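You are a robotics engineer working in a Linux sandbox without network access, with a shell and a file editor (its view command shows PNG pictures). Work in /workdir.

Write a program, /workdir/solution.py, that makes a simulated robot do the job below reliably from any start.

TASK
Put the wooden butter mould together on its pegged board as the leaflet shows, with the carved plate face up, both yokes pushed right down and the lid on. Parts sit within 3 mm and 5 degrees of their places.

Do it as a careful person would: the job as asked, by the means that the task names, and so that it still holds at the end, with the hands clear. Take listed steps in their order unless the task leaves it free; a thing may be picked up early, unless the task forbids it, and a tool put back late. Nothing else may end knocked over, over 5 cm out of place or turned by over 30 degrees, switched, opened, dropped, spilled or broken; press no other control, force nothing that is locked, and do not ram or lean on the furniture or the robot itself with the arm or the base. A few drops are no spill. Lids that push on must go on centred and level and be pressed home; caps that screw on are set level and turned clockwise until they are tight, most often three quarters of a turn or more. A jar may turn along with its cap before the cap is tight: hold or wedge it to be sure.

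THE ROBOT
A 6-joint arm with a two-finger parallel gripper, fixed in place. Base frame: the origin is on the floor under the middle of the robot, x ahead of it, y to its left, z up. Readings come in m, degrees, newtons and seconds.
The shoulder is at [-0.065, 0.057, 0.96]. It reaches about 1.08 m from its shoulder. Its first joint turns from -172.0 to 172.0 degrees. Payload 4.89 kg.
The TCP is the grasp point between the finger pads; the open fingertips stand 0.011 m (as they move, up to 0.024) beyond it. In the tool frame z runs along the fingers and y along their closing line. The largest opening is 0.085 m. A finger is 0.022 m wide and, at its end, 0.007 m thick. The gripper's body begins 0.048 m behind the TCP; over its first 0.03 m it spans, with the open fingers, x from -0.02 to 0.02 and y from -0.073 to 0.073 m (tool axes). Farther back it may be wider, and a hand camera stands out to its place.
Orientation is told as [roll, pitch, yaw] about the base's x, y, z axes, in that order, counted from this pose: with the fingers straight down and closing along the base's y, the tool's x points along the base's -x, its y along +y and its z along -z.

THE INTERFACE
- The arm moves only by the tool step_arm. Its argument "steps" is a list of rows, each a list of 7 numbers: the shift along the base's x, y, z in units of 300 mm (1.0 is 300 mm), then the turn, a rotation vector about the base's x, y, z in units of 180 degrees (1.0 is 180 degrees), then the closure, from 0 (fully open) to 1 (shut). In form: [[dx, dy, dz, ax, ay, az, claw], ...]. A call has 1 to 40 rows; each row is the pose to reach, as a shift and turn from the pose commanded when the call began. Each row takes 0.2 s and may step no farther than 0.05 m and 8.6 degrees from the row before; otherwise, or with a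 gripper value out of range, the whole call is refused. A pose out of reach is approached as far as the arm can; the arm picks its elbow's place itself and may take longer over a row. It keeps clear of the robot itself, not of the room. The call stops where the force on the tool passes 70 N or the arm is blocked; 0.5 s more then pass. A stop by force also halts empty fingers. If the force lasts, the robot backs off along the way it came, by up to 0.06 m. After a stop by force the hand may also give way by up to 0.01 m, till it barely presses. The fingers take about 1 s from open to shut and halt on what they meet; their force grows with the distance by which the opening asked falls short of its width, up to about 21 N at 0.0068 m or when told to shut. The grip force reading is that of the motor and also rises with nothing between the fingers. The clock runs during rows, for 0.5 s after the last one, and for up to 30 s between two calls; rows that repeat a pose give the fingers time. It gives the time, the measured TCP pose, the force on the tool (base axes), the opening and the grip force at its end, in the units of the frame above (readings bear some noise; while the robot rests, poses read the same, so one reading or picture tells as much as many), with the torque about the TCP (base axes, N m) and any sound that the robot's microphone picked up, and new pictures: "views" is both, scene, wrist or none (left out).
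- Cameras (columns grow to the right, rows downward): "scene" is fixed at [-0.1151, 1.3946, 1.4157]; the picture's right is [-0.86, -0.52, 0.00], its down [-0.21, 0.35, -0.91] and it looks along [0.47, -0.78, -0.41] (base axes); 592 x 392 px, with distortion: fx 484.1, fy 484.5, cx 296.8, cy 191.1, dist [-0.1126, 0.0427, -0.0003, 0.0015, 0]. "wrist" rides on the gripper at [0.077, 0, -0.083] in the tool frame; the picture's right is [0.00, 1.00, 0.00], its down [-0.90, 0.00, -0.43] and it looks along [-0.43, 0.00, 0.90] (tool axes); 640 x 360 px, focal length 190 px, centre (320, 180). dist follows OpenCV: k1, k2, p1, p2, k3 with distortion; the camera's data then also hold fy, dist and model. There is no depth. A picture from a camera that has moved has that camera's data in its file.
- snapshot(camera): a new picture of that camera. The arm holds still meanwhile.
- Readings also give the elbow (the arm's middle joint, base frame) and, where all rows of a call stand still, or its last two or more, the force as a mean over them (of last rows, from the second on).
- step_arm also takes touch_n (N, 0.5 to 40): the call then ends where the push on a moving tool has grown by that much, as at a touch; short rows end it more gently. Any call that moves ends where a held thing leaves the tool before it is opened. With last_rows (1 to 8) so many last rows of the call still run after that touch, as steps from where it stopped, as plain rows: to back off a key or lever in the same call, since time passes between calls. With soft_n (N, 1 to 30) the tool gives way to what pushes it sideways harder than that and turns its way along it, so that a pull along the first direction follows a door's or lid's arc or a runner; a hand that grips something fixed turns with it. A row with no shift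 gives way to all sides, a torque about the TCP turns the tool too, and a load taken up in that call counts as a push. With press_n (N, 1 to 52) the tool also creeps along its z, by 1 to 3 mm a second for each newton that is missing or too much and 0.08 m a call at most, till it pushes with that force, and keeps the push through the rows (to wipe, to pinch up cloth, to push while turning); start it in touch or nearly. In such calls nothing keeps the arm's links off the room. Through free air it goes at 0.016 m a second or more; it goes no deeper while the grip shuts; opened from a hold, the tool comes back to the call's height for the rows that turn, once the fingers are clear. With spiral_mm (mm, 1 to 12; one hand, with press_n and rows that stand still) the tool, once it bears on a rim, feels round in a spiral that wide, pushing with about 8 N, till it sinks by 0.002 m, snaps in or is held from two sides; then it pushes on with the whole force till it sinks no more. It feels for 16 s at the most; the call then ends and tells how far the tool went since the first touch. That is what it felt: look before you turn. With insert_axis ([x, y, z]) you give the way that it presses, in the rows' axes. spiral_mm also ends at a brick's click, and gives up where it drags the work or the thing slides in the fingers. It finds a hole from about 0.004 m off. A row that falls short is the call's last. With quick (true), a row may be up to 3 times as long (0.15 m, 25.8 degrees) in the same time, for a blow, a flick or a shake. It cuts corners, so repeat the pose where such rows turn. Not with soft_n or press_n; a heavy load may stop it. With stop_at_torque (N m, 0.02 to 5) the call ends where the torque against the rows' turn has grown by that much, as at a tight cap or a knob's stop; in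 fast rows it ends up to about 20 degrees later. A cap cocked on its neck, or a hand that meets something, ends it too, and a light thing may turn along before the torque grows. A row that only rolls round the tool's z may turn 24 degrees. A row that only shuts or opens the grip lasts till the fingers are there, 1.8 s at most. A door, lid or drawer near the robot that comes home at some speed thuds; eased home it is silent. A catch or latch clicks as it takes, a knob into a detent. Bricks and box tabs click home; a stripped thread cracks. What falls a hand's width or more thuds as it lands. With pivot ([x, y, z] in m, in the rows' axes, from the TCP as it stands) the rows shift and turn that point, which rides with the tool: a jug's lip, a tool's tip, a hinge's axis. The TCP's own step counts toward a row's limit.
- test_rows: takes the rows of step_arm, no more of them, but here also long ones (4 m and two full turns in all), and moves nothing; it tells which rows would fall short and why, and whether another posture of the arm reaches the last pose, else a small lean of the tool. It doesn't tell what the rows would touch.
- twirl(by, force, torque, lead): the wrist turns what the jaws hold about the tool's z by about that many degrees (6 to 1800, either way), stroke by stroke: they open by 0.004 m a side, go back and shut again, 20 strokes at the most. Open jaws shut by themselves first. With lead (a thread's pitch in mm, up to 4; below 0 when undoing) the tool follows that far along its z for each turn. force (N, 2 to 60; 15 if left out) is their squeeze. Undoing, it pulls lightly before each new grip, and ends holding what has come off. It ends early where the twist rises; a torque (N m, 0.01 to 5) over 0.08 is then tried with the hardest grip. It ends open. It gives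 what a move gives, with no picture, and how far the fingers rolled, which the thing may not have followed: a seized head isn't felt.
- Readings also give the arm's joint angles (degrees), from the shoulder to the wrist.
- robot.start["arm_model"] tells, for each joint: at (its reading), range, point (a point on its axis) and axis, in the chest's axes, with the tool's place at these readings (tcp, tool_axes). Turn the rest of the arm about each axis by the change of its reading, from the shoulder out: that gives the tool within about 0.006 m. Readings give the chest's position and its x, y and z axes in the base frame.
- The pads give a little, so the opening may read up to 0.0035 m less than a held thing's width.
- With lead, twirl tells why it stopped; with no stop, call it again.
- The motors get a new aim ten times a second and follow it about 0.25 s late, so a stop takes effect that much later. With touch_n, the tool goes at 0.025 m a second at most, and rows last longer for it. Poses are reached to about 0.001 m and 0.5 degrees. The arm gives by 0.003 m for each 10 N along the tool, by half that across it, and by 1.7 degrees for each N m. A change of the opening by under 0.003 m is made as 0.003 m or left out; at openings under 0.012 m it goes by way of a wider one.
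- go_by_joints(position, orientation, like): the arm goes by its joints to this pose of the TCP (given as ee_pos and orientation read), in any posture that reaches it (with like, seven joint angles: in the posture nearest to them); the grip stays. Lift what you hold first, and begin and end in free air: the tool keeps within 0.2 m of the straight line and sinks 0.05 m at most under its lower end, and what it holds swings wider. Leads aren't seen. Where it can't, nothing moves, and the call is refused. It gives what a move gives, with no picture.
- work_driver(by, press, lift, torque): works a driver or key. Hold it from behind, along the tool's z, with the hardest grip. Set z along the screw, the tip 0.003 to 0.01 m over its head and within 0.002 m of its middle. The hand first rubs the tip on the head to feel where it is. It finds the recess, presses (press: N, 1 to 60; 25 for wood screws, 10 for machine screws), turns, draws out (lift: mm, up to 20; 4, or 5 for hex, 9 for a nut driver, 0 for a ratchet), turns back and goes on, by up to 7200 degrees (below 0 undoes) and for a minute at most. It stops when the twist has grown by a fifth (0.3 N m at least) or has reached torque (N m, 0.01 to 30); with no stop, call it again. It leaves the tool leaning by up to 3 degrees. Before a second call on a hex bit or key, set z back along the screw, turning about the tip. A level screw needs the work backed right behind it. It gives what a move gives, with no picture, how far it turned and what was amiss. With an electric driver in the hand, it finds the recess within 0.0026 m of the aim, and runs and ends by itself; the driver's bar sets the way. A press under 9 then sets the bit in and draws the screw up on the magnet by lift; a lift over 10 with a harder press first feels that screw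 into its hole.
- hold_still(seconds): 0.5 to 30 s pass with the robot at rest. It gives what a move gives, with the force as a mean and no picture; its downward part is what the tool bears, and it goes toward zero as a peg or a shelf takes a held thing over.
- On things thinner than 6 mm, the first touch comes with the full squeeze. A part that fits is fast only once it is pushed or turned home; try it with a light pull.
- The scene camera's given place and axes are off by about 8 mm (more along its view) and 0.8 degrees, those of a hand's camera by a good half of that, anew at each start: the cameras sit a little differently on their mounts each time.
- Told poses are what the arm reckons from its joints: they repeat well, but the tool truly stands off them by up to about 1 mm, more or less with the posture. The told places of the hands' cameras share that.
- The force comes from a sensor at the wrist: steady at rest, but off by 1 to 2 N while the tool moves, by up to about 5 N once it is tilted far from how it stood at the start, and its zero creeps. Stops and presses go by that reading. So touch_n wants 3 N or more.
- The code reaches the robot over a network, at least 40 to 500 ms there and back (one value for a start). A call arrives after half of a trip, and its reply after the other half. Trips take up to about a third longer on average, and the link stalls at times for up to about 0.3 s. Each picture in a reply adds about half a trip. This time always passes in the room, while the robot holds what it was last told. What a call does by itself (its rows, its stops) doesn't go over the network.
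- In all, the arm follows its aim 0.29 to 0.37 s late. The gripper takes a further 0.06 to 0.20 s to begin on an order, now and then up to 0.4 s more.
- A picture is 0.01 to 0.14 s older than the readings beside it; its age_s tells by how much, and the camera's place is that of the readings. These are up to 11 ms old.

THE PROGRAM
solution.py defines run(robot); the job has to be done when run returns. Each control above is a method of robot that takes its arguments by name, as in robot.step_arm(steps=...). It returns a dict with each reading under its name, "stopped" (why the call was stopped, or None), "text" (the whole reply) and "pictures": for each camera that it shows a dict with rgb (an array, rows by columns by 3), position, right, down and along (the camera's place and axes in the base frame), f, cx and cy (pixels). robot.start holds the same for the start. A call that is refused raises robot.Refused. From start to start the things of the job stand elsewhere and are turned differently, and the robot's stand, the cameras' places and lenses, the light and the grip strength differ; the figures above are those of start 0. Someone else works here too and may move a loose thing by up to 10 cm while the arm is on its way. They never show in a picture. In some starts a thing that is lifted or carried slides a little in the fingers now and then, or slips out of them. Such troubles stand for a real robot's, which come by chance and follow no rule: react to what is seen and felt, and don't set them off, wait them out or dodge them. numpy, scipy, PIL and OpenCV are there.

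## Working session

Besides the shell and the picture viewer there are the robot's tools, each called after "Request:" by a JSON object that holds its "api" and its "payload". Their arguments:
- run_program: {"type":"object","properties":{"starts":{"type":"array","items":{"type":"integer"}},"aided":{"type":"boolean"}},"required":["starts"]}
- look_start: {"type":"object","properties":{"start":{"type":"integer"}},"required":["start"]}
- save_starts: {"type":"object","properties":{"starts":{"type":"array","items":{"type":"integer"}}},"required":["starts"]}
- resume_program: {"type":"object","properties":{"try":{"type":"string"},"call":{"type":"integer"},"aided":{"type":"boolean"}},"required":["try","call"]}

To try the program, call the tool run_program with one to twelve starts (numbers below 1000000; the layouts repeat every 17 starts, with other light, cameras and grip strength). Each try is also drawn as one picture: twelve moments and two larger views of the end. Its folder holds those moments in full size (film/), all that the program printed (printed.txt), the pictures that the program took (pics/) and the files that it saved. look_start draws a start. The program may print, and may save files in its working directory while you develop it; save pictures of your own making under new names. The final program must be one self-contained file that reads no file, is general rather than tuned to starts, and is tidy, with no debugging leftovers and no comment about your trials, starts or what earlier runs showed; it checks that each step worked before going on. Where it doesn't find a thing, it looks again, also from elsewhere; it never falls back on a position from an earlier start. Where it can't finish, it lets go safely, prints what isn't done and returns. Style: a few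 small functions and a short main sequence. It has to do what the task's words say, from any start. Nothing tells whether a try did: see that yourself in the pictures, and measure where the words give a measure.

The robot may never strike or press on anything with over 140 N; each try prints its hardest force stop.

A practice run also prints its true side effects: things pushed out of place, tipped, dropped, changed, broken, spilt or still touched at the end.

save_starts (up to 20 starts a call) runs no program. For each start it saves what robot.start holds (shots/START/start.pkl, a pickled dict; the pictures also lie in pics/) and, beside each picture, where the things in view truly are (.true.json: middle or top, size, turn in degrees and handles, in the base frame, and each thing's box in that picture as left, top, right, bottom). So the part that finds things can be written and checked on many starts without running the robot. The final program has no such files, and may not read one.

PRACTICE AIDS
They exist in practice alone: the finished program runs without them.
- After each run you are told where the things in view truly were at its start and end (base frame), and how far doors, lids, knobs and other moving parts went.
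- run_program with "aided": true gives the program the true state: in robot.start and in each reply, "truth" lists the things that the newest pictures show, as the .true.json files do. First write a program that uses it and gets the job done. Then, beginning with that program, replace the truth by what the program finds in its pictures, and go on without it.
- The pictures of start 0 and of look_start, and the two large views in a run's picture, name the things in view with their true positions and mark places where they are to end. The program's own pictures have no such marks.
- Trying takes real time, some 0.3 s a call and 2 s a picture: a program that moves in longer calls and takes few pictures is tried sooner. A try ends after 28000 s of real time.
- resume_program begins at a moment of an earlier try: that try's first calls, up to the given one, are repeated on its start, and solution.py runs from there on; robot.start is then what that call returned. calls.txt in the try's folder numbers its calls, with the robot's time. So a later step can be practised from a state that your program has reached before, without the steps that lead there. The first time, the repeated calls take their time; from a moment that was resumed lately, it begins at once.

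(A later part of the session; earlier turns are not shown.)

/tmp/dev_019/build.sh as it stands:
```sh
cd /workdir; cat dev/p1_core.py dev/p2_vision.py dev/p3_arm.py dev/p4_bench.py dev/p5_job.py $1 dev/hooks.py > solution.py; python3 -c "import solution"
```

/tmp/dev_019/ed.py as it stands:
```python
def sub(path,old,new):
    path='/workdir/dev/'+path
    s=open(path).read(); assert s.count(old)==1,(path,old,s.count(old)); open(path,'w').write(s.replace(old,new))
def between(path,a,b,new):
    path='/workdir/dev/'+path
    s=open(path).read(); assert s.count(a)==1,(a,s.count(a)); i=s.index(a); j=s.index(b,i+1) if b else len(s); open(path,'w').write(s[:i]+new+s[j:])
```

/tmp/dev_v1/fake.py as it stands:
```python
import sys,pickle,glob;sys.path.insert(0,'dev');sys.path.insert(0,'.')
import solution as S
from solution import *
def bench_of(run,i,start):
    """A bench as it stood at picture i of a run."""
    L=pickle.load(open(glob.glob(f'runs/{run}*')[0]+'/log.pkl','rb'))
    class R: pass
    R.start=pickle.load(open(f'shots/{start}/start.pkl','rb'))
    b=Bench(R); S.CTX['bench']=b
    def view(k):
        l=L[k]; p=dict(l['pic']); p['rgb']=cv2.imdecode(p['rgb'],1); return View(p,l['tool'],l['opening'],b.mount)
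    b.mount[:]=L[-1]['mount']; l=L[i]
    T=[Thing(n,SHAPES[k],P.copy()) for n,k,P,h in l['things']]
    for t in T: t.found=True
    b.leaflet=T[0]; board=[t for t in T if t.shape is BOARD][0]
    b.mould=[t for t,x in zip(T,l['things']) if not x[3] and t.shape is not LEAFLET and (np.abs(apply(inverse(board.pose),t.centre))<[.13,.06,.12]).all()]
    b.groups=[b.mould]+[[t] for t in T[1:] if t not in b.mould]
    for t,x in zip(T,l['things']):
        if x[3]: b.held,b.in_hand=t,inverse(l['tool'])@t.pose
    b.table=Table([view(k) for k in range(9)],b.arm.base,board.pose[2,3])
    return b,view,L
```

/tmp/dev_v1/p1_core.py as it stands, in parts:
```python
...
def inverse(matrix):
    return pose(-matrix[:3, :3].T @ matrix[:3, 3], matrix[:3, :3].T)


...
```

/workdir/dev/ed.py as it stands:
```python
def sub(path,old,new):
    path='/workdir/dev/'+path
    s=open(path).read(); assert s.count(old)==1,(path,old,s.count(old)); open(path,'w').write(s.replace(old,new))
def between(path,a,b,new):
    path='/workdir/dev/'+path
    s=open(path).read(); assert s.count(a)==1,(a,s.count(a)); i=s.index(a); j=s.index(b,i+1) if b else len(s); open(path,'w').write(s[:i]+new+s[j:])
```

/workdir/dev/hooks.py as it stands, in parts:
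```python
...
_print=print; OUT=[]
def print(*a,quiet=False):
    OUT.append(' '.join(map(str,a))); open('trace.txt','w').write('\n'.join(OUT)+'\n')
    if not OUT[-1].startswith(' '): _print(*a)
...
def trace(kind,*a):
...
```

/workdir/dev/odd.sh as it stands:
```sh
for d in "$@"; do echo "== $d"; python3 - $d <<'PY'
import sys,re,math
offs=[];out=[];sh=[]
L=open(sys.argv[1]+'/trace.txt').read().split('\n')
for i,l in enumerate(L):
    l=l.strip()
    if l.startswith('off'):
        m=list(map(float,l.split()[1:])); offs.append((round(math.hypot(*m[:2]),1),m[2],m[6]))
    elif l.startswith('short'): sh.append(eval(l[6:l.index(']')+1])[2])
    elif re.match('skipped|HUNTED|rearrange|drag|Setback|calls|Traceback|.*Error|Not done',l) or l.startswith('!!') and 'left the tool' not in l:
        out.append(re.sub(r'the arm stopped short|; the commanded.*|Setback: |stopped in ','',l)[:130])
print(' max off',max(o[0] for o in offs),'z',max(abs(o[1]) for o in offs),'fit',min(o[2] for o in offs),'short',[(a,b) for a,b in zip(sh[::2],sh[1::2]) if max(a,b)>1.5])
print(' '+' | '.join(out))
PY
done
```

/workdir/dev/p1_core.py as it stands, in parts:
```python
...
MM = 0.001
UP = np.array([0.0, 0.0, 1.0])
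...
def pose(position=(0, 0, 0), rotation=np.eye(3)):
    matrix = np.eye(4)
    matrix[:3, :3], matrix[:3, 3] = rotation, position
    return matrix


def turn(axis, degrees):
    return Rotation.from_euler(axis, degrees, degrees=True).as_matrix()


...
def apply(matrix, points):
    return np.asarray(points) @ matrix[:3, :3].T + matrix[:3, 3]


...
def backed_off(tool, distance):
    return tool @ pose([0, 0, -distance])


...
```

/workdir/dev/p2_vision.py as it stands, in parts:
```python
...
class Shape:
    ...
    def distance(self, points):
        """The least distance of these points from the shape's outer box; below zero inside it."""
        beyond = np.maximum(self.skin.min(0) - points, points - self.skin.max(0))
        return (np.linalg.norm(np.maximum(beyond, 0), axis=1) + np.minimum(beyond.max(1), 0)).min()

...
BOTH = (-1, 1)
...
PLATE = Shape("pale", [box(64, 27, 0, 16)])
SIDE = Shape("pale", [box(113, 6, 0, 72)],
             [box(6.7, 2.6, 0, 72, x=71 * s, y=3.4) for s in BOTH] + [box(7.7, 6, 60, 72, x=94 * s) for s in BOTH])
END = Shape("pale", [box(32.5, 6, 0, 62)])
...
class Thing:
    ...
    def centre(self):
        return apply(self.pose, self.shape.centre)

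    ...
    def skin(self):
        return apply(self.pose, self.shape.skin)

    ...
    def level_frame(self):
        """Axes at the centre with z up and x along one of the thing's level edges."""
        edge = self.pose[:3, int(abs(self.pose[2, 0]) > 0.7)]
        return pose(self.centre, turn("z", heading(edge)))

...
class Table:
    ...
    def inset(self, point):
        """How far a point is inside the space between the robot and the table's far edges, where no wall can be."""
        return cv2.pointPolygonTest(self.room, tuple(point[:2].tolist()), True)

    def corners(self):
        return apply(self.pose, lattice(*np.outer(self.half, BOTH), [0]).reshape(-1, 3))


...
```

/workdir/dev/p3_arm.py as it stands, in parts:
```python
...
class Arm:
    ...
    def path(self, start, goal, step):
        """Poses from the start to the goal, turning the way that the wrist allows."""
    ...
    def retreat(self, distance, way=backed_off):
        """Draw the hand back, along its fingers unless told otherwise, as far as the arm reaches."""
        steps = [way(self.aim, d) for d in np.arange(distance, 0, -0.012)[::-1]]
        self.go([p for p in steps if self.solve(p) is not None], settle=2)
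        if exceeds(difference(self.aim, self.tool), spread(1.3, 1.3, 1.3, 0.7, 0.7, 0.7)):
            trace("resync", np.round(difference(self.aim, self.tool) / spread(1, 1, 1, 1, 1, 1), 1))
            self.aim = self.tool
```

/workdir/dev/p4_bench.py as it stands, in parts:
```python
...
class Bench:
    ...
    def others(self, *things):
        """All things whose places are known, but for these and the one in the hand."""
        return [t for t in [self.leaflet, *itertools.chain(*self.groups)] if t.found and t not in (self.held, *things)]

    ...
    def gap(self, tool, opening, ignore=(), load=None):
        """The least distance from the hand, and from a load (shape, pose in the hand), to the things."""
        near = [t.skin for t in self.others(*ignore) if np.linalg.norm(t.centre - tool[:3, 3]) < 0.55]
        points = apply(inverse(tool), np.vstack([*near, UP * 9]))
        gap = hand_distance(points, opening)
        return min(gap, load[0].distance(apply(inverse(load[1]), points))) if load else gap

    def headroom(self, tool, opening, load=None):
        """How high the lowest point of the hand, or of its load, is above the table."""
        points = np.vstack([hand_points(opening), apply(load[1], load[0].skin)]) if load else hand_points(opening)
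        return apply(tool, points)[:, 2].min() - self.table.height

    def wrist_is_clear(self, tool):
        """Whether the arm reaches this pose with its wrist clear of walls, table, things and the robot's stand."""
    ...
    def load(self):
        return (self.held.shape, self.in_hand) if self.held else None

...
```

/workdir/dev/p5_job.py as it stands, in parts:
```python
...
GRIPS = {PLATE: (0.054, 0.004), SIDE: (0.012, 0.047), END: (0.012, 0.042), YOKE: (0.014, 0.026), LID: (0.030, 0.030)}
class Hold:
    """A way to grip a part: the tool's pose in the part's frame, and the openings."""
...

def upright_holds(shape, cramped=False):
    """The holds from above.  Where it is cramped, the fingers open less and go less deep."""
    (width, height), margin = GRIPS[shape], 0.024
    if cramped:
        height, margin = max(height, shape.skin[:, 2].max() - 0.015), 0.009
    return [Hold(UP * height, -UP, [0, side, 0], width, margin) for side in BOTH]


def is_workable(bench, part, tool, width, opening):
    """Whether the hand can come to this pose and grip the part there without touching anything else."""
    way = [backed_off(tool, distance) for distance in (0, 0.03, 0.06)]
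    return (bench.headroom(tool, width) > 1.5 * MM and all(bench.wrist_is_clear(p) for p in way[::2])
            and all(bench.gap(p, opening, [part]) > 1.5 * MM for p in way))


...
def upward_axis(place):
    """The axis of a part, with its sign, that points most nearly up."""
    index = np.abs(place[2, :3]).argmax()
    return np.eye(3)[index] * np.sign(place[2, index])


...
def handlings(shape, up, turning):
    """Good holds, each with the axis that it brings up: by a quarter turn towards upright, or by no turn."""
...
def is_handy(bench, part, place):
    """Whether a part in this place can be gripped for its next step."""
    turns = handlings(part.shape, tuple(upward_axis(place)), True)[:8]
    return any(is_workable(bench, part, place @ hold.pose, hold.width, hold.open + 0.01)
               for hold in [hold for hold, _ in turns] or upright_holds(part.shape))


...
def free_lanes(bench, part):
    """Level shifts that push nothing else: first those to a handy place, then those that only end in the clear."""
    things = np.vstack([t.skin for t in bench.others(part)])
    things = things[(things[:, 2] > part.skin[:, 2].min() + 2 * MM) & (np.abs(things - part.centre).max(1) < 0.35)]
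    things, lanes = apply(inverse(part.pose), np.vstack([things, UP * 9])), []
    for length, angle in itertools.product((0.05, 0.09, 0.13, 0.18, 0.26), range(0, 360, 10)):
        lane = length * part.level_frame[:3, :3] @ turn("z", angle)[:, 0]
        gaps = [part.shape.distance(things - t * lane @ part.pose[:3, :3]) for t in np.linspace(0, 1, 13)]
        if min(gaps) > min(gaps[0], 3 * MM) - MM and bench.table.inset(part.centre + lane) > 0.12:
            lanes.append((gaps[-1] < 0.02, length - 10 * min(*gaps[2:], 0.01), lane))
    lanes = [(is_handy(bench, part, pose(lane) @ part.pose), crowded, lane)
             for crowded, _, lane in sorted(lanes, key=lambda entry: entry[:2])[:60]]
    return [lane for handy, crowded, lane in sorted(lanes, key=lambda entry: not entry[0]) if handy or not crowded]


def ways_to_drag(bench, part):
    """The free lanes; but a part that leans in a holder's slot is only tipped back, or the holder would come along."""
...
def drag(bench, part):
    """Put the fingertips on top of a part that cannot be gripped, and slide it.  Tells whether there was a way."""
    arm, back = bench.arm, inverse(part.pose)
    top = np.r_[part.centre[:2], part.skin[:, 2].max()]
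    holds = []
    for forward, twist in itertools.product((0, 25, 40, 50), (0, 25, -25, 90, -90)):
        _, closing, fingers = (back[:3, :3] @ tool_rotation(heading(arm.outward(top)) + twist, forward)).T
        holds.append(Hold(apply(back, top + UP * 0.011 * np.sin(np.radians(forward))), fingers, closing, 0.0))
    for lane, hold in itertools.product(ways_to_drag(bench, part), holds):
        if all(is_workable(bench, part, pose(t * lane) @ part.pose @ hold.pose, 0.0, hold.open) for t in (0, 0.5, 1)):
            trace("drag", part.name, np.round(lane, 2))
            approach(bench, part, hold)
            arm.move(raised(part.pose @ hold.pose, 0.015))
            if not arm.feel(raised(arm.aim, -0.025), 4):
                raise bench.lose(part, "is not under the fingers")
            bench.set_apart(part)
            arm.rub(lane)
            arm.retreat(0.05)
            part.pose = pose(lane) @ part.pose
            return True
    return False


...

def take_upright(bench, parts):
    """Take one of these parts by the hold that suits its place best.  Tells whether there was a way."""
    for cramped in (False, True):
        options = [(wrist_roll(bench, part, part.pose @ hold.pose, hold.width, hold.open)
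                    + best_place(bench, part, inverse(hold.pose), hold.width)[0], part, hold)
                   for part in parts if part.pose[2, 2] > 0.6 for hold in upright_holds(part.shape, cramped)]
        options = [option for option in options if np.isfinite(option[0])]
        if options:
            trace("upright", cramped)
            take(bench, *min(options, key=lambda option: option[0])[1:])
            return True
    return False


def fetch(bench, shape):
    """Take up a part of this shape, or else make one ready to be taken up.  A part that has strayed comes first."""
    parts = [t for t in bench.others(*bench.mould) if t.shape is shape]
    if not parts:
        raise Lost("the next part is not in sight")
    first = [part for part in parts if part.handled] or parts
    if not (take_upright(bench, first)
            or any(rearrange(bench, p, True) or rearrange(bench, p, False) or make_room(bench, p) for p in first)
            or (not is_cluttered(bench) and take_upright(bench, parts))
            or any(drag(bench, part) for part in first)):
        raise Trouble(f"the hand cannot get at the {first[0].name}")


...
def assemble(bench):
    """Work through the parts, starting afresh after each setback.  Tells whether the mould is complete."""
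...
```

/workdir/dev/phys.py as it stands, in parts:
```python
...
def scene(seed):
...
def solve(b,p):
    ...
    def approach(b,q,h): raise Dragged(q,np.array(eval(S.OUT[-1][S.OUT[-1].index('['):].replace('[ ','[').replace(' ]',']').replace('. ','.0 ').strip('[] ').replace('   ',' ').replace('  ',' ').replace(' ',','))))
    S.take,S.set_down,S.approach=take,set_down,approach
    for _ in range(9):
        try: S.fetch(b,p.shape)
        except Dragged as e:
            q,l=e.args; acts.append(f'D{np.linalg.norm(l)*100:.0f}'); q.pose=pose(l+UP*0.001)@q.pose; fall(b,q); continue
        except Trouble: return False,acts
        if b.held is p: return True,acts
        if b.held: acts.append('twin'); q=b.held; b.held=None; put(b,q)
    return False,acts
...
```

View /workdir/m0.png

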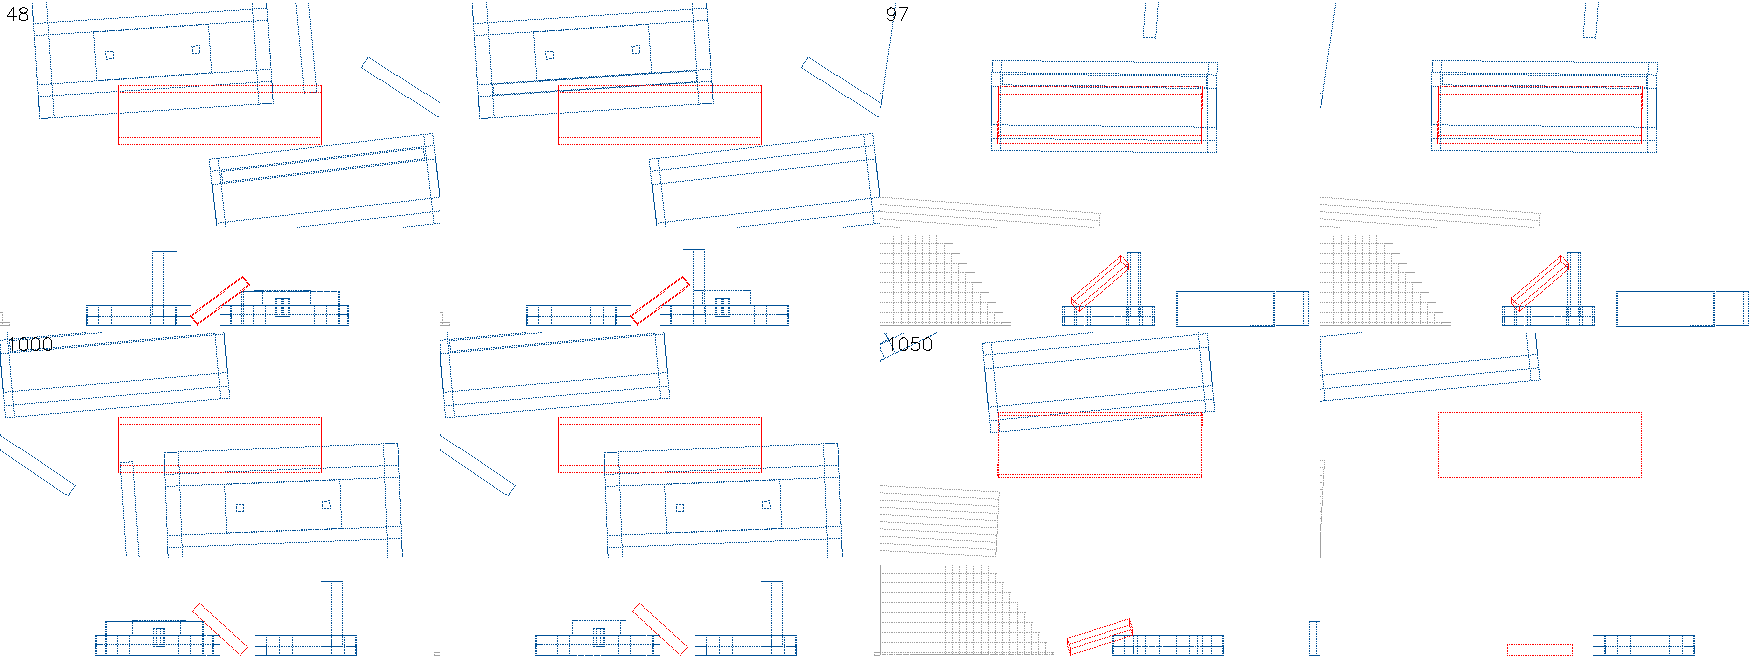

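```bash
cd /workdir && python3 - <<'E'
import sys; sys.path.insert(0,'dev')
from ed import *
sub('p5_job.py','''        if min(gaps) > min(gaps[0], 3 * MM) - MM and bench.table.inset(part.centre + lane) > 0.12:
            lanes.append((gaps[-1] < 0.02, length - 10 * min(*gaps[2:], 0.01), lane))
''','''        inset = bench.table.inset(part.centre + lane)
        if min(gaps) > min(gaps[0], 3 * MM) - MM and inset > 0.12:
            lanes.append((gaps[-1] < 0.02, length - 2 * min(inset, 0.35) - 10 * min(*gaps[2:], 0.01), lane))
''')
sub('p5_job.py','''    top = np.r_[part.centre[:2], part.skin[:, 2].max()]
''','''    top = np.r_[part.centre[:2], part.skin[np.linalg.norm((part.skin - part.centre)[:, :2], axis=1) < 0.013, 2].max()]
''')
E
sh dev/build.sh; export OMP_NUM_THREADS=1; python3 dev/phys.py 1050,1101,1127,60,1095,37 | cut -c1-140 & python3 - <<'E'
import sys;sys.path.insert(0,'dev')
from phys import *
for s in (48,1000):
    b,p,_=scene(s); S._print(solve(b,p)); L=ways_to_drag(b,p); S._print(s,len(L),np.round(np.array(L)@p.level_frame[:3,:3],2)[:8,:2].tolist() if L else '')
    things=np.vstack([t.skin for t in b.others(p)]); things=apply(inverse(p.pose),things[things[:,2]>p.skin[:,2].min()+.002])
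    for a in (0,3,-3,6,-6,180,183,177,186,174):
        lane=0.18*p.level_frame[:3,:3]@turn('z',a)[:,0]
        S._print(a,round(min(p.shape.distance(things-t*lane@p.pose[:3,:3]) for t in np.linspace(0,1,13))*1e3,1),is_handy(b,p,pose(lane)@p.pose),end=' | ')
    S._print()
E
wait
```

```text
(False, ['Co', 'Co', 'twin'])
48 0 
0 -6.0 False | 3 -6.0 False | -3 -6.0 False | 6 -6.0 False | -6 -6.0 False | 180 -6.0 False | 183 -4.2 False | 177 -6.0 False | 186 -3.5 False | 174 -6.0 False | 
(False, ['Co'])
1000 0 
0 -2.3 False | 3 0.0 False | -3 -6.0 False | 6 0.0 False | -6 -6.0 False | 180 -5.9 False | 183 -6.0 False | 177 -6.0 False | 186 -6.0 False | 174 -6.0 False | 
1050 FAIL long_side lift h 20 up [-0.03, 0.95, -0.3] [(0, 'holder'), (17, 'leaflet')] D5-D4-D5-D5-D4-D5-D5-D4-D5 1+44s
1101 FAIL long_side lift h 20 up [-0.03, 0.95, -0.3] [(0, 'holder'), (17, 'leaflet')] twin-D5-D5-D5-D5-D5-D5-D5-D5 1+38s
1127 OK long_side way h 56 up [-0.0, -0.51, 0.86] [(0, 'holder'), (0, 'long side')] D9-twin-D9-D4-T-T 1+18s
60 OK long_side lift h 19 up [0.02, 0.94, -0.33] [(0, 'holder'), (7, 'leaflet')] twin-D26-T-T 1+6s
1095 OK plate lift h 8 up [0.0, 0.0, 1.0] [(111, 'leaflet'), (142, 'holder')] D13 0+4s
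37 OK long_side way h 57 up [0.0, -0.33, 0.94] [(0, 'holder'), (0, 'long side')] D6-Co-twin-T-T 0+6s
```

```bash
cd /workdir && export OMP_NUM_THREADS=1; python3 - <<'E'
import sys;sys.path.insert(0,'dev')
from phys import *
b,p,_=scene(1050); S.OUT.clear(); P0=p.pose.copy(); solve(b,p); S._print([o[18:] for o in S.OUT]); 
S._print([(t.name,np.round(t.centre[:2],2).tolist()) for t in b.others()], b.table.corners()[:,:2].round(2).tolist(), b.table.inset(p.centre))
L=free_lanes(b,p); S._print(len(L),[(np.round(l[:2],2).tolist(),is_handy(b,p,pose(l)@p.pose)) for l in L[:6]])
H=handlings(p.shape,tuple(upward_axis(p.pose)),True); out=[]
for h,up in H[:16]:
    tool=p.pose@h.pose; way=[backed_off(tool,d) for d in (0,.03,.06)]
    out.append((round(b.headroom(tool,h.width)*1e3),[b.arm.solve(q) is not None for q in way[::2]],all(b.wrist_is_clear(q) for q in way[::2]),round(min(b.gap(q,h.open,[p]) for q in way)*1e3)))
S._print(out)
E
```

```text
['e [0.04 0.03 0.  ]', 'e [0.02 0.04 0.  ]', 'e [ 0.03 -0.04  0.  ]', 'e [-0.05 -0.    0.  ]', 'e [0.02 0.04 0.  ]', 'e [ 0.03 -0.04  0.  ]', 'e [-0.05 -0.    0.  ]', 'e [0.02 0.04 0.  ]', 'e [ 0.03 -0.04  0.  ]']
[('leaflet', [1.01, 0.2]), ('board', [0.64, 0.25]), ('plate', [0.64, 0.25]), ('long side', [0.65, 0.22]), ('holder', [0.78, 0.51]), ('end', [0.82, 0.05]), ('end', [0.79, -0.0]), ('holder', [0.81, 0.02]), ('lid', [0.66, 0.0]), ('yoke', [0.58, 0.43]), ('yoke', [0.54, 0.58]), ('long side', [0.94, 0.55])] [[0.27, -0.34], [0.27, 0.84], [1.17, -0.34], [1.17, 0.84]] 0.2285001277923584
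44 [([-0.05, -0.0], False), ([-0.05, 0.01], False), ([-0.05, 0.01], False), ([-0.04, 0.02], False), ([-0.04, 0.03], False), ([-0.03, 0.04], False)]
[(3, [False, False], False, 52), (3, [False, False], False, 52), (3, [False, False], False, 0), (3, [False, False], False, 0), (3, [False, False], False, 52), (3, [False, False], False, 52), (3, [False, False], False, 0), (3, [False, False], False, 0), (3, [False, False], False, 48), (3, [False, False], False, 0), (3, [False, False], False, 50), (3, [False, False], False, 50), (3, [False, False], False, 0), (3, [False, False], False, 0), (3, [False, False], False, 50), (3, [False, False], False, 50)]
```

```bash
cd /workdir && python3 - <<'E'
import sys; sys.path.insert(0,'dev')
from ed import *
sub('p5_job.py','''    for length, angle in itertools.product((0.05, 0.09, 0.13, 0.18, 0.26), range(0, 360, 10)):''','''    for length, angle in itertools.product((0.05, 0.09, 0.13, 0.18, 0.26), (*range(0, 360, 10), 4, 176, 184, 356)):''')
E
sh dev/build.sh; export OMP_NUM_THREADS=1; (python3 dev/phys.py 1000;  timeout 550 python3 dev/phys.py 2000:2300) > /tmp/a1.txt 2>&1 & timeout 560 python3 dev/phys.py 3000:3300 > /tmp/a2.txt 2>&1; wait; head -1 /tmp/a1.txt; cat /tmp/a1.txt /tmp/a2.txt | awk '{print $2}' | sort | uniq -c; grep -h -v " OK " /tmp/a1.txt /tmp/a2.txt | head -40
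```

```text
1000 FAIL long_side way h 29 up [-0.0, 0.74, 0.68] [(0, 'board'), (0, 'yoke')] Co 1+6s
     13 FAIL
    588 OK
1000 FAIL long_side way h 29 up [-0.0, 0.74, 0.68] [(0, 'board'), (0, 'yoke')] Co 1+6s
2036 FAIL long_side lift h 43 up [-0.0, -0.73, 0.68] [(-4, 'holder'), (1, 'long side')]  0+3s
2122 FAIL long_side lift h 43 up [0.0, -0.73, 0.68] [(-4, 'holder'), (1, 'long side')]  1+2s
2139 FAIL long_side lift h 20 up [0.03, 0.96, -0.29] [(0, 'holder'), (18, 'leaflet')] D9-D5 1+20s
2145 FAIL long_side way h 22 up [0.0, -0.88, 0.47] [(0, 'holder'), (5, 'board')]  1+3s
2290 FAIL long_side lift h 43 up [-0.0, -0.75, 0.66] [(-4, 'holder'), (0, 'long side')]  1+2s
3006 FAIL long_side lift h 17 up [-0.01, 0.95, -0.3] [(0, 'holder'), (26, 'leaflet')] twin-D9-D4-D5-D5 1+35s
3038 FAIL long_side lift h 42 up [0.0, -0.73, 0.68] [(-4, 'holder'), (1, 'long side')]  0+3s
3155 FAIL plate way h 21 up [-0.12, -0.19, 0.97] [(0, 'holder'), (0, 'lid')] Co-Co 1+6s
3174 FAIL long_side lift h 19 up [0.02, 0.95, -0.32] [(0, 'holder'), (0, 'leaflet')] twin 1+4s
3192 FAIL long_side lift h 43 up [0.0, -0.73, 0.68] [(-4, 'holder'), (1, 'long side')]  1+2s
3211 FAIL long_side lift h 20 up [0.04, 0.96, -0.27] [(0, 'holder'), (116, 'leaflet')] D5-D5-D5-D5-D5-D5-D5-D5-D5 0+42s
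3269 FAIL long_side lift h 47 up [-0.03, -0.74, 0.67] [(-4, 'holder'), (0, 'long side')]  1+2s
```

```bash
cd /workdir && python3 - <<'E'
import sys; sys.path.insert(0,'dev')
from ed import *
between('p5_job.py','def upright_holds(','def is_workable(','''def upright_holds(shape, depth=None):
    """The holds from above.  For cramped parts the fingers open less and go no deeper than this."""
    (width, height), margin = GRIPS[shape], 0.024
    if depth:
        height, margin = max(height, shape.skin[:, 2].max() - depth), 0.009
    return [Hold(UP * height, -UP, [0, side, 0], width, margin) for side in BOTH]


''')
sub('p5_job.py','def take_upright(bench, parts):','def take_upright(bench, parts, depths):')
sub('p5_job.py','    for cramped in (False, True):\n','    for depth in (None, *depths):\n')
sub('p5_job.py','upright_holds(part.shape, cramped)','upright_holds(part.shape, depth)')
sub('p5_job.py','trace("upright", cramped)','trace("upright", depth)')
sub('p5_job.py','take_upright(bench, first)','take_upright(bench, first, [0.015])')
sub('p5_job.py','take_upright(bench, parts))','take_upright(bench, parts, [0.015, 0.007]))')
E
sh dev/build.sh; export OMP_NUM_THREADS=1; sed -i "s/q=b.held; b.held=None; put(b,q)/q=b.held; b.held=None; put(b,q); fall(b,p)/" dev/phys.py; python3 dev/phys.py 97,2036,2122,2290,3038,3192,3269 | cut -c1-150
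```

```text
97 FAIL long_side lift h 46 up [-0.03, -0.76, 0.65] [(-4, 'holder'), (0, 'long side')]  1+6s
2036 OK long_side lift h 43 up [-0.0, -0.73, 0.68] [(-4, 'holder'), (1, 'long side')] twin-T-T 1+3s
2122 FAIL long_side lift h 43 up [0.0, -0.73, 0.68] [(-4, 'holder'), (1, 'long side')]  1+2s
2290 OK long_side lift h 43 up [-0.0, -0.75, 0.66] [(-4, 'holder'), (0, 'long side')] twin-T-T 1+3s
3038 OK long_side lift h 42 up [0.0, -0.73, 0.68] [(-4, 'holder'), (1, 'long side')] twin-T-T 0+2s
3192 FAIL long_side lift h 43 up [0.0, -0.73, 0.68] [(-4, 'holder'), (1, 'long side')]  1+3s
3269 FAIL long_side lift h 47 up [-0.03, -0.74, 0.67] [(-4, 'holder'), (0, 'long side')]  1+2s
```

```bash
cd /workdir && sed -i 's/\[0.015, 0.007\]/[0.015, 0.006]/' dev/p5_job.py && sh dev/build.sh; export OMP_NUM_THREADS=1; python3 dev/phys.py 97,2122,3192,3269 | cut -c1-150; cat > /tmp/c.py <<'E'
global upright_holds
real=upright_holds; n=[0]
def upright_holds(shape,depth=None):
    return real(shape,0.006 if not any(t.handled for t in bench.others(*bench.mould)) else depth)
ORDER=(PLATE,SIDE,SIDE,END,END)
arm.retreat(0.06)
print(assemble(bench))
E
python3 dev/resume.py 036_start60 23 /tmp/c.py
```

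```text
97 FAIL long_side lift h 46 up [-0.03, -0.76, 0.65] [(-4, 'holder'), (0, 'long side')]  1+6s
2122 FAIL long_side lift h 43 up [0.0, -0.73, 0.68] [(-4, 'holder'), (1, 'long side')]  1+2s
3192 FAIL long_side lift h 43 up [0.0, -0.73, 0.68] [(-4, 'holder'), (1, 'long side')]  1+3s
3269 FAIL long_side lift h 47 up [-0.03, -0.74, 0.67] [(-4, 'holder'), (0, 'long side')]  1+2s
call 72 held None [['board', 'plate'], ['long side', 'long side', 'holder'], ['end', 'end', 'holder'], ['lid'], ['yoke'], ['yoke']]
```

Request:
{"api": "resume_program", "payload": {"try": "036_start60", "call": 72, "aided": true}}

```text
start 60: the program ran to its end; ended at 967 s after 336 calls; force stops 0; side effects: none; picture: runs/040_start60/film.png
truly, at the start (base frame, m): mould board middle [0.565, 0.237, 0.755], turned 160.0 degrees; carved plate middle [0.647, -0.228, 0.748], turned 173.0 degrees; long mould side middle [0.693, 0.558, 0.786], turned -93.0 degrees; short mould end middle [0.802, 0.059, 0.781], turned -130.0 degrees; locking yoke middle [0.428, 0.486, 0.759], turned 27.0 degrees; long mould side middle [0.75, 0.555, 0.786], turned 87.0 degrees; short mould end middle [0.765, 0.014, 0.781], turned -130.0 degrees; locking yoke middle [0.589, 0.508, 0.759], turned 11.0 degrees; mould lid middle [0.602, 0.03, 0.765], turned -3.0 degrees
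truly, at the end (base frame, m): mould board middle [0.563, 0.24, 0.755], turned 160.0 degrees; carved plate middle [0.563, 0.24, 0.77], turned 160.0 degrees; long mould side middle [0.575, 0.272, 0.788], turned 160.0 degrees; short mould end middle [0.63, 0.216, 0.793], turned -20.0 degrees; locking yoke middle [0.428, 0.486, 0.759], turned 27.0 degrees; long mould side middle [0.552, 0.208, 0.788], turned -20.0 degrees; short mould end middle [0.497, 0.264, 0.793], turned -20.0 degrees; locking yoke middle [0.589, 0.508, 0.759], turned 11.0 degrees; mould lid middle [0.596, -0.098, 0.765], turned -127.0 degrees; short draining holder middle [0.783, 0.036, 0.751], turned -130.0 degrees; long draining holder middle [0.721, 0.557, 0.751], turned -93.0 degrees; butter mould leaflet middle [0.979, 0.362, 0.873], turned -82.0 degrees
Setback: the arm stopped short (stopped in row 21: the held thing left the tool; the commanded pose is now the measured one).
Setback: the arm stopped short (stopped in row 22: the held thing left the tool; the commanded pose is now the measured one).
Setback: the arm stopped short (stopped in row 2: the held thing left the tool; the commanded pose is now the measured one).
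True
calls 336 pictures 96 robot time 966.7 cpu 75
```

```bash
cd /workdir && sh dev/odd.sh runs/040*; grep -n "upright\|in hand" runs/040_start60/trace.txt | cut -c1-80 | head -24
```

```text
== runs/040_start60
 max off 1.2 z 0.58 fit 0.84 short [(11.7, -2.3)]
  (row 21: the held thing left the tool | HUNTED [19] long side 0.82 at [505.0, 152.0, 746.0] up [-0.0, -1.0, 0.01] off 0.7 | HUNTED [23] long side 0.81 at [505.0, 152.0, 746.0] up [0.0, -1.0, 0.01] off 0.8 | rearrange lid [0. 0. 1.] [0. 0. 1.] [ 0.66 -0.15] |  (row 22: the held thing left the tool | HUNTED [37] lid 0.94 at [597.0, -97.0, 765.0] up [-0.0, -0.0, 1.0] off 2.0 |  (row 2: the held thing left the tool | HUNTED [51] long side 0.93 at [693.0, 559.0, 785.0] up [0.0, -0.0, 1.0] off 1.6 | drag long side [-0.04 -0.03  0.  ] | rearrange long side [-0. -1. -0.] [1. 0. 0.] [ 0.7  -0.23] | rearrange long side [1. 0. 0.] [0. 0. 1.] [0.36 0.65] | calls 336 pictures 96 robot time 966.7 cpu 75
11:     upright None
51:     upright None
70:     upright None
77:     in hand [0.25, -0.81, 71.79] [-0.0, -0.08, -0.02]
82:     in hand [0.32, -0.7, 79.04] [-0.0, -0.09, -0.03]
87:     in hand [0.32, -0.7, 79.04] [-0.0, -0.09, -0.03]
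119:     in hand [0.6, 35.31, 19.07] [-90.0, 34.79, -0.24]
131:     in hand [-22.92, -0.8, 49.84] [-0.0, 34.81, -0.15]
136:     upright None
143:     in hand [1.68, -1.17, 90.94] [-0.0, 0.11, 0.1]
148:     in hand [1.68, -1.17, 90.94] [-0.0, 0.11, 0.1]
153:     in hand [1.68, -1.17, 90.94] [-0.0, 0.11, 0.1]
166:     in hand [2.36, -1.07, 92.9] [-0.0, 0.12, 0.19]
175:     upright None
182:     in hand [0.95, -0.8, 67.06] [-0.0, -0.2, -0.07]
187:     in hand [0.9, -0.79, 67.07] [-0.01, -0.2, -0.09]
192:     in hand [0.9, -0.79, 67.07] [-0.01, -0.2, -0.09]
210:     upright None
217:     in hand [0.83, -0.8, 66.7] [0.0, -0.0, -0.09]
222:     in hand [0.27, -0.78, 66.69] [0.01, 0.0, -0.08]
227:     in hand [0.27, -0.78, 66.69] [0.01, 0.0, -0.08]
```

```bash
cd /workdir && sed -i 's/\[0.015, 0.006\]/[0.015, 0.007]/' dev/p5_job.py && cat dev/drops.sh && sh dev/drops.sh "{'plate':0.3,'long side':0.5,'end':0.3,'yoke':0.2,'lid':0.3}"; tail -2 solution.py
```

```text
sh dev/build.sh; echo "DROPS=$1; MOST_SETBACKS=14; MOST_STEPS=70" >> solution.py
Bench.look_from=_look_from
DROPS={'plate':0.3,'long side':0.5,'end':0.3,'yoke':0.2,'lid':0.3}; MOST_SETBACKS=14; MOST_STEPS=70
```

Request:
{"api": "run_program", "payload": {"starts": [7,12,13,14], "aided": true}}

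```text
start 7: the program ran to its end; ended at 992 s after 524 calls; force stops 0; side effects: none; picture: runs/041_start7/film.png
truly, at the start (base frame, m): mould board middle [0.56, -0.268, 0.755], turned -19.0 degrees; carved plate middle [0.8, -0.702, 0.748], turned -101.0 degrees; long mould side middle [0.709, -0.024, 0.786], turned -89.0 degrees; short mould end middle [0.724, -0.425, 0.781], turned -84.0 degrees; locking yoke middle [0.592, 0.109, 0.759], turned 92.0 degrees; long mould side middle [0.767, -0.023, 0.786], turned 91.0 degrees; short mould end middle [0.731, -0.482, 0.781], turned -84.0 degrees; locking yoke middle [0.562, -0.012, 0.759], turned -90.0 degrees; mould lid middle [0.477, -0.492, 0.765], turned -47.0 degrees; long draining holder middle [0.738, -0.023, 0.751], turned -89.0 degrees
truly, at the end (base frame, m): mould board middle [0.561, -0.269, 0.755], turned -20.0 degrees; long mould side middle [0.55, -0.301, 0.788], turned -20.0 degrees; short mould end middle [0.494, -0.244, 0.793], turned 160.0 degrees; locking yoke middle [0.473, -0.237, 0.819], turned -19.0 degrees; long mould side middle [0.572, -0.237, 0.788], turned 160.0 degrees; locking yoke middle [0.65, -0.301, 0.819], turned 161.0 degrees; mould lid middle [0.562, -0.269, 0.837], turned -20.0 degrees; short draining holder middle [0.728, -0.454, 0.751], turned -84.0 degrees; long draining holder middle [0.739, -0.023, 0.751], turned -89.0 degrees; butter mould leaflet middle [0.976, -0.343, 0.873], turned -101.0 degrees
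Setback: the arm stopped short (practice drop of plate at [0.5879, -0.2507, 0.8403]).
Setback: the arm stopped short (practice drop of end at [0.7249, -0.4236, 0.8542]).
Setback: the arm stopped short (practice drop of end at [0.7312, -0.3577, 0.9584]).
The butter mould is assembled.
calls 524 pictures 139 robot time 991.9 cpu 86

start 12: the program ran to its end; ended at 1026 s after 490 calls; force stops 0; side effects: none; picture: runs/041_start12/film.png
truly, at the start (base frame, m): mould board middle [0.622, 0.156, 0.755], turned -6.0 degrees; carved plate middle [0.868, -0.099, 0.748], turned -26.0 degrees; long mould side middle [0.716, 0.455, 0.786], turned -88.0 degrees; short mould end middle [0.713, 0.029, 0.781], turned -78.0 degrees; locking yoke middle [0.613, 0.504, 0.759], turned 88.0 degrees; long mould side middle [0.774, 0.457, 0.786], turned 92.0 degrees; short mould end middle [0.725, -0.028, 0.781], turned -78.0 degrees; locking yoke middle [0.581, 0.314, 0.759], turned -114.0 degrees; mould lid middle [0.452, -0.028, 0.765], turned -58.0 degrees; long draining holder middle [0.745, 0.456, 0.751], turned -88.0 degrees; short draining holder middle [0.719, 0.001, 0.751], turned -78.0 degrees; butter mould leaflet middle [0.971, 0.257, 0.873], turned -93.0 degrees
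truly, at the end (base frame, m): mould board middle [0.622, 0.156, 0.755], turned -6.0 degrees; long mould side middle [0.625, 0.19, 0.788], turned 174.0 degrees; locking yoke middle [0.528, 0.166, 0.819], turned 174.0 degrees; long mould side middle [0.618, 0.122, 0.788], turned -6.0 degrees; locking yoke middle [0.715, 0.146, 0.819], turned -6.0 degrees; mould lid middle [0.622, 0.157, 0.837], turned -6.0 degrees; short draining holder middle [0.719, 0.001, 0.751], turned -78.0 degrees; butter mould leaflet middle [0.971, 0.257, 0.873], turned -93.0 degrees; long draining holder middle [0.745, 0.456, 0.751], turned -88.0 degrees
Setback: the arm stopped short (practice drop of long side at [0.6074, 0.0128, 0.9253]).
Setback: the arm stopped short (practice drop of yoke at [0.692, 0.1687, 0.9184]).
Setback: the lid does not lie as it did.
Setback: the arm stopped short (practice drop of lid at [0.6388, 0.1287, 0.9219]).
The butter mould is assembled.
calls 490 pictures 140 robot time 1025.7 cpu 78

start 13: the program ran to its end; ended at 1070 s after 445 calls; force stops 0; side effects: none; picture: runs/041_start13/film.png
truly, at the start (base frame, m): mould board middle [0.636, 0.244, 0.755], turned 29.0 degrees; carved plate middle [0.808, -0.149, 0.748], turned -96.0 degrees; long mould side middle [0.749, 0.506, 0.786], turned -82.0 degrees; short mould end middle [0.82, 0.045, 0.781], turned -121.0 degrees; locking yoke middle [0.54, 0.58, 0.759], turned 169.0 degrees; long mould side middle [0.807, 0.515, 0.786], turned 98.0 degrees; short mould end middle [0.791, -0.005, 0.781], turned -121.0 degrees; locking yoke middle [0.575, 0.428, 0.759], turned -119.0 degrees; mould lid middle [0.658, 0.003, 0.765], turned -80.0 degrees
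truly, at the end (base frame, m): mould board middle [0.636, 0.245, 0.755], turned 29.0 degrees; carved plate middle [0.687, 0.15, 0.748], turned 31.0 degrees; long mould side middle [0.749, 0.506, 0.786], turned -82.0 degrees; short mould end middle [0.82, 0.045, 0.781], turned -121.0 degrees; locking yoke middle [0.54, 0.58, 0.759], turned 169.0 degrees; long mould side middle [0.807, 0.515, 0.786], turned 98.0 degrees; short mould end middle [0.791, -0.005, 0.781], turned -121.0 degrees; locking yoke middle [0.575, 0.428, 0.759], turned -119.0 degrees; mould lid middle [0.661, -0.149, 0.765], turned 167.0 degrees; short draining holder middle [0.805, 0.02, 0.751], turned -121.0 degrees; butter mould leaflet middle [1.02, 0.183, 0.873], turned -89.0 degrees; long draining holder middle [0.778, 0.511, 0.751], turned -82.0 degrees
Setback: the arm stopped short (practice drop of plate at [0.6905, 0.1491, 0.8684]).
Setback: the plate is not clear of the fingers.
Setback: the plate is not clear of the fingers.
Setback: the plate is not clear of the fingers.
Setback: the plate is not clear of the fingers.
Setback: the plate is not clear of the fingers.
Setback: the plate is not clear of the fingers.
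Setback: the plate is not clear of the fingers.
Setback: the plate is not clear of the fingers.
Setback: the plate is not clear of the fingers.
Setback: the plate is not clear of the fingers.
Setback: the plate is not clear of the fingers.
Setback: the plate is not clear of the fingers.
Setback: the plate is not clear of the fingers.
Setback: the plate is not clear of the fingers.
Not done. Still to be fitted: carved plate, long side, long side, end, end, yoke, yoke, lid.
calls 445 pictures 174 robot time 1070.2 cpu 141

start 14: the program ran to its end; ended at 1009 s after 512 calls; force stops 0; side effects: none; picture: runs/041_start14/film.png
truly, at the start (base frame, m): mould board middle [0.615, 0.341, 0.755], turned 96.0 degrees; carved plate middle [0.926, -0.181, 0.748], turned -114.0 degrees; long mould side middle [0.763, 0.53, 0.786], turned -82.0 degrees; short mould end middle [0.829, 0.11, 0.781], turned -64.0 degrees; locking yoke middle [0.675, 0.619, 0.759], turned 149.0 degrees; long mould side middle [0.821, 0.538, 0.786], turned 98.0 degrees; short mould end middle [0.854, 0.058, 0.781], turned -64.0 degrees; locking yoke middle [0.63, 0.507, 0.759], turned -83.0 degrees; mould lid middle [0.648, -0.046, 0.765], turned -34.0 degrees
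truly, at the end (base frame, m): mould board middle [0.612, 0.345, 0.755], turned 96.0 degrees; long mould side middle [0.579, 0.342, 0.788], turned -84.0 degrees; locking yoke middle [0.622, 0.252, 0.819], turned 96.0 degrees; long mould side middle [0.646, 0.349, 0.788], turned 96.0 degrees; short mould end middle [0.605, 0.416, 0.793], turned 96.0 degrees; locking yoke middle [0.602, 0.439, 0.819], turned -84.0 degrees; mould lid middle [0.612, 0.345, 0.837], turned 97.0 degrees; long draining holder middle [0.792, 0.534, 0.751], turned -82.0 degrees; short draining holder middle [0.841, 0.084, 0.751], turned -64.0 degrees
Setback: the arm stopped short (practice drop of end at [0.8162, 0.124, 0.9256]).
Setback: the arm stopped short (practice drop of yoke at [0.6342, 0.1381, 0.949]).
Setback: the arm stopped short (practice drop of lid at [0.5026, 0.3334, 0.9509]).
The butter mould is assembled.
calls 512 pictures 135 robot time 1009.1 cpu 67
```

```bash
cd /workdir && sh dev/odd.sh runs/041* | sed 's/!! call[^|]*|//g' | cut -c1-1500
```

```text
== runs/041_start12
 max off 1.4 z 1.18 fit 0.8 short [(11.2, -0.7)]
  (practice drop of long side at [0.6074, 0.0128, 0.9253]). | HUNTED [33] long side 0.88 at [597.0, 9.0, 789.0] up [0.12, -0.0, 0.99] off 0.8 |  (practice drop of yoke at [0.692, 0.1687, 0.9184]). | HUNTED [84] yoke 0.86 at [792.0, 157.0, 747.0] up [0.0, 1.0, -0.03] off 1.1 | drag yoke [ 0.   -0.05  0.  ] | rearrange yoke [0. 1. 0.] [1. 0. 0.] [0.34 0.56] | rearrange yoke [1. 0. 0.] [0. 0. 1.] [0.36 0.55] | the lid does not lie as it did. | HUNTED [117] lid 0.91 at [463.0, -117.0, 766.0] up [0.0, -0.01, 1.0] off 1.2 |  (practice drop of lid at [0.6388, 0.1287, 0.9219]). | HUNTED [132] lid 0.87 at [638.0, 129.0, 850.0] up [-0.01, 0.0, 1.0] off 0.9 | calls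 490 pictures 140 robot time 1025.7 cpu 78
== runs/041_start13
== runs/041_start14
 max off 1.2 z 0.63 fit 0.8 short [(4.7, -1.2), (11.7, -0.9), (12.0, -0.1), (3.7, 3.7)]
 rearrange long side [0. 0. 1.] [0. 0. 1.] [ 0.51 -0.2 ] |  (practice drop of end at [0.8162, 0.124, 0.9256]). | HUNTED [60] end 0.94 at [873.0, 67.0, 792.0] up [0.83, 0.0, 0.55] off 1.1 | rearrange end [1. 0. 0.] [0. 0. 1.] [ 0.51 -0.2 ] |   (practice drop of yoke at [0.6342, 0.1381, 0.949]). | HUNTED [86] yoke 0.87 at [715.0, 117.0, 747.0] up [0.0, 1.0, 0.01] off 0.4 | rearrange yoke [0. 1. 0.] [1. 0. 0.] [ 0.53 -0.21] | rearrange yoke [1. 0. 0.] [0. 0. 1.] [ 0.51 -0.2 ] |   (practice drop of lid at [0.5026, 0.3334, 0.9509]). | HUNTED [124] lid 0.89 at [495.0, 347.0, 765.0] up [0.0, 0.0, 1.0] off 0.8 | calls 512 pictures 135 robot time 1009.1 cpu 67
== runs/041_start7
 max off 0.9 z 0.59 fit 0.87 short [(8.9, -0.7), (60.9, -0.6)]
 drag plate [-0.08  0.1   0.  ] |  (practice drop of plate at [0.5879, -0.2507, 0.8403]). | HUNTED [29] plate 0.83 at [630.0, -166.0, 748.0] up [-0.0, 0.0, -1.0] off 1.3 | HUNTED [33] plate 0.89 at [630.0, -166.0, 749.0] up [0.0, 0.0, -1.0] off 1.4 | rearrange plate [-0. -0. -1.] [-1. -0. -0.] [ 0.37 -0.6 ] | rearrange plate [-1. -0. -0.] [0. 0. 1.] [ 0.41 -0.7 ] |  (practice drop of end at [0.7249, -0.4236, 0.8542]). | HUNTED [73] end 0.98 at [727.0, -424.0, 782.0] up [0.0, -0.01, 1.0] off 1.3 |   (practice drop of end at [0.7312, -0.3577, 0.9584]). | HUNTED [94] end 0.80 at [747.0, -190.0, 746.0] up [-0.01, 1.0, 0.01] off 1.2 | HUNTED [98] end 0.84 at [747.0, -190.0, 746.0] up [0.0, 1.0, 0.01] off 1.2 | rearrange end [0. 1. 0.] [0. 1. 0.] [ 0.33 -0.66] | rearrange end [0. 1. 0.] [0. 0. 1.] [ 0.36 -0.65] | calls 524 pictures 139 robot time 991.9 cpu 86Traceback (most recent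 call last):
  File "<stdin>", line 11, in <module>
ValueError: max() iterable argument is empty
```

```bash
cd /workdir && grep -v "fit \(board\|long\|end\|yoke\|lid\|holder\)\|boxes\|carving" runs/041_start13/trace.txt | sed -n '4,34p' | cut -c1-150; python3 - <<'E'
import pickle
C=pickle.load(open('runs/041_start13/calls.pkl','rb'))
n=0
for c in C:
    if 'touch_n' in c[2] and 'as was asked' in c[4]:
        n+=1
        if n<5: print(c[0],c[2],c[3],[l for l in c[4].split('\n') if l.split(':')[0] in ('ee_pos','orientation','ft_force','moment','grip_width') or 'as was' in l])
E
```

```text
  [16] fit platex1 0.99 at [808.6, -148.5, 739.2] yaw 83.80 up [0.0, 0.0, 1.0]
  !! call 45 ['heard: thud'] [0.6905, 0.1491, 0.8684] 0.0655
Setback: the arm stopped short (practice drop of plate at [0.6905, 0.1491, 0.8684]).
  [26] fit platex1 0.85 at [687.6, 150.9, 739.6] yaw 30.69 up [0.0, -0.0, 1.0]
     HUNTED [26] plate 0.85 at [688.0, 151.0, 748.0] up [0.0, -0.0, 1.0] off 1.2
     rearrange lid [0. 0. 1.] [0. 0. 1.] [ 0.66 -0.15]
     slid 0.87 0.89 0.89 [0. 0. 0. 0. 0. 0.]
     in hand [-1.19, 0.42, 16.02] [-0.0, -0.02, 0.29]
     upright 0.007
  [30] fit platex1 0.98 at [687.9, 151.0, 739.3] yaw 30.72 up [0.0, -0.0, 1.0]
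Setback: the plate is not clear of the fingers.
  [40] fit platex1 0.87 at [687.7, 150.9, 739.7] yaw 30.70 up [0.0, 0.0, 1.0]
     HUNTED [40] plate 0.87 at [688.0, 151.0, 748.0] up [0.0, 0.0, 1.0] off 1.2
     upright 0.007
  [41] fit platex1 0.97 at [687.7, 151.1, 739.3] yaw 30.70 up [0.0, 0.0, 1.0]
Setback: the plate is not clear of the fingers.
  [51] fit platex1 0.86 at [687.7, 151.0, 739.6] yaw 30.65 up [0.0, 0.0, 1.0]
     HUNTED [51] plate 0.86 at [688.0, 151.0, 748.0] up [0.0, 0.0, 1.0] off 1.3
     upright 0.007
  [52] fit platex1 0.97 at [687.9, 151.0, 739.4] yaw 30.72 up [0.0, 0.0, 1.0]
Setback: the plate is not clear of the fingers.
  [62] fit platex1 0.87 at [687.7, 151.0, 740.0] yaw 30.69 up [0.0, 0.01, 1.0]
     HUNTED [62] plate 0.87 at [688.0, 151.0, 748.0] up [0.0, 0.01, 1.0] off 1.2
     upright 0.007
  [63] fit platex1 0.97 at [687.6, 151.5, 739.6] yaw 30.77 up [0.0, 0.01, 1.0]
Setback: the plate is not clear of the fingers.
  [73] fit platex1 0.86 at [687.6, 150.9, 739.5] yaw 30.70 up [0.0, 0.0, 1.0]
     HUNTED [73] plate 0.86 at [688.0, 151.0, 748.0] up [0.0, 0.0, 1.0] off 1.2
     upright 0.007
  [74] fit platex1 0.92 at [688.8, 152.0, 739.3] yaw 30.72 up [0.0, 0.0, 1.0]
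Setback: the plate is not clear of the fingers.
84 {'touch_n': 3.5} 15 ['ee_pos: [0.6613, -0.1492, 0.7556]', 'orientation: [0.0, 0.3, 166.8]', 'ft_force: [0.2, 0.3, -0.3]', 'moment: [0.01, 0.09, -0.01]', 'grip_width: 0.08', "stopped in row 13: the force on the tool changed by as much as was asked; the commanded pose now lies on the row's line, as far along as the tool got"]
92 {'touch_n': 4} 9 ['ee_pos: [0.6883, 0.1512, 0.7741]', 'orientation: [0.0, 0.4, 31.0]', 'ft_force: [-0.5, 0.2, 1.7]', 'moment: [-0.05, -0.03, 0.01]', 'grip_width: 0.0633', "stopped in row 9: the force on the tool changed by as much as was asked; the commanded pose now lies on the row's line, as far along as the tool got"]
119 {'touch_n': 4} 9 ['ee_pos: [0.6879, 0.1509, 0.774]', 'orientation: [0.4, 0.3, 30.9]', 'ft_force: [-0.1, 0.3, 1.7]', 'moment: [-0.06, -0.02, -0.03]', 'grip_width: 0.0633', "stopped in row 9: the force on the tool changed by as much as was asked; the commanded pose now lies on the row's line, as far along as the tool got"]
146 {'touch_n': 4} 9 ['ee_pos: [0.6877, 0.151, 0.7742]', 'orientation: [0.2, 0.1, 31.0]', 'ft_force: [-1.5, 0.4, 0.6]', 'moment: [-0.1, -0.17, -0.02]', 'grip_width: 0.0633', "stopped in row 9: the force on the tool changed by as much as was asked; the commanded pose now lies on the row's line, as far along as the tool got"]
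```

```bash
cd /workdir && python3 dev/show.py 041_start13 30,41,25,26 1.6 2 150,40,490,330; python3 - <<'E'
import pickle
C=pickle.load(open('runs/041_start13/calls.pkl','rb'))
for c in C:
    if 86<=c[0]<=94: print(c[0],c[2],c[3],[l.split(': ')[1] for l in c[4].split('\n') if l.split(':')[0] in ('ee_pos','orientation','ft_force','moment','grip_width')])
E
```

```text
86 {} 8 ['[0.6612, -0.1491, 0.8175]', '[0.0, 0.3, 166.7]', '[-0.4, 0.6, -1.0]', '[-0.07, -0.05, -0.02]', '0.0851']
87 {} 3 ['[0.6612, -0.1492, 0.8175]', '[0.0, 0.3, 166.7]', '[-0.6, 0.8, -0.8]', '[-0.11, -0.07, -0.02]', '0.0633']
88 {} 22 ['[0.6775, 0.0324, 0.8695]', '[-0.2, 0.1, -57.6]', '[-0.3, -0.8, -1.5]', '[0.11, -0.08, -0.01]', '0.0633']
89 {} 17 ['[0.6872, 0.1513, 0.8286]', '[-0.2, 0.4, 31.0]', '[0.0, 0.8, 0.1]', '[-0.12, 0.03, -0.01]', '0.0633']
91 {} 1 ['[0.6883, 0.1515, 0.8136]', '[-0.2, 0.4, 31.0]', '[0.2, 0.3, -0.4]', '[-0.07, 0.06, -0.01]', '0.0633']
92 {'touch_n': 4} 9 ['[0.6883, 0.1512, 0.7741]', '[0.0, 0.4, 31.0]', '[-0.5, 0.2, 1.7]', '[-0.05, -0.03, 0.01]', '0.0633']
93 {} 7 ['[0.6877, 0.1511, 0.8241]', '[-0.2, 0.4, 31.0]', '[0.5, 1.1, -0.8]', '[-0.17, 0.1, -0.02]', '0.0633']
94 {} 3 ['[0.6877, 0.1511, 0.8241]', '[-0.2, 0.4, 31.0]', '[0.3, 1.3, -0.6]', '[-0.19, 0.06, -0.03]', '0.0851']
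```

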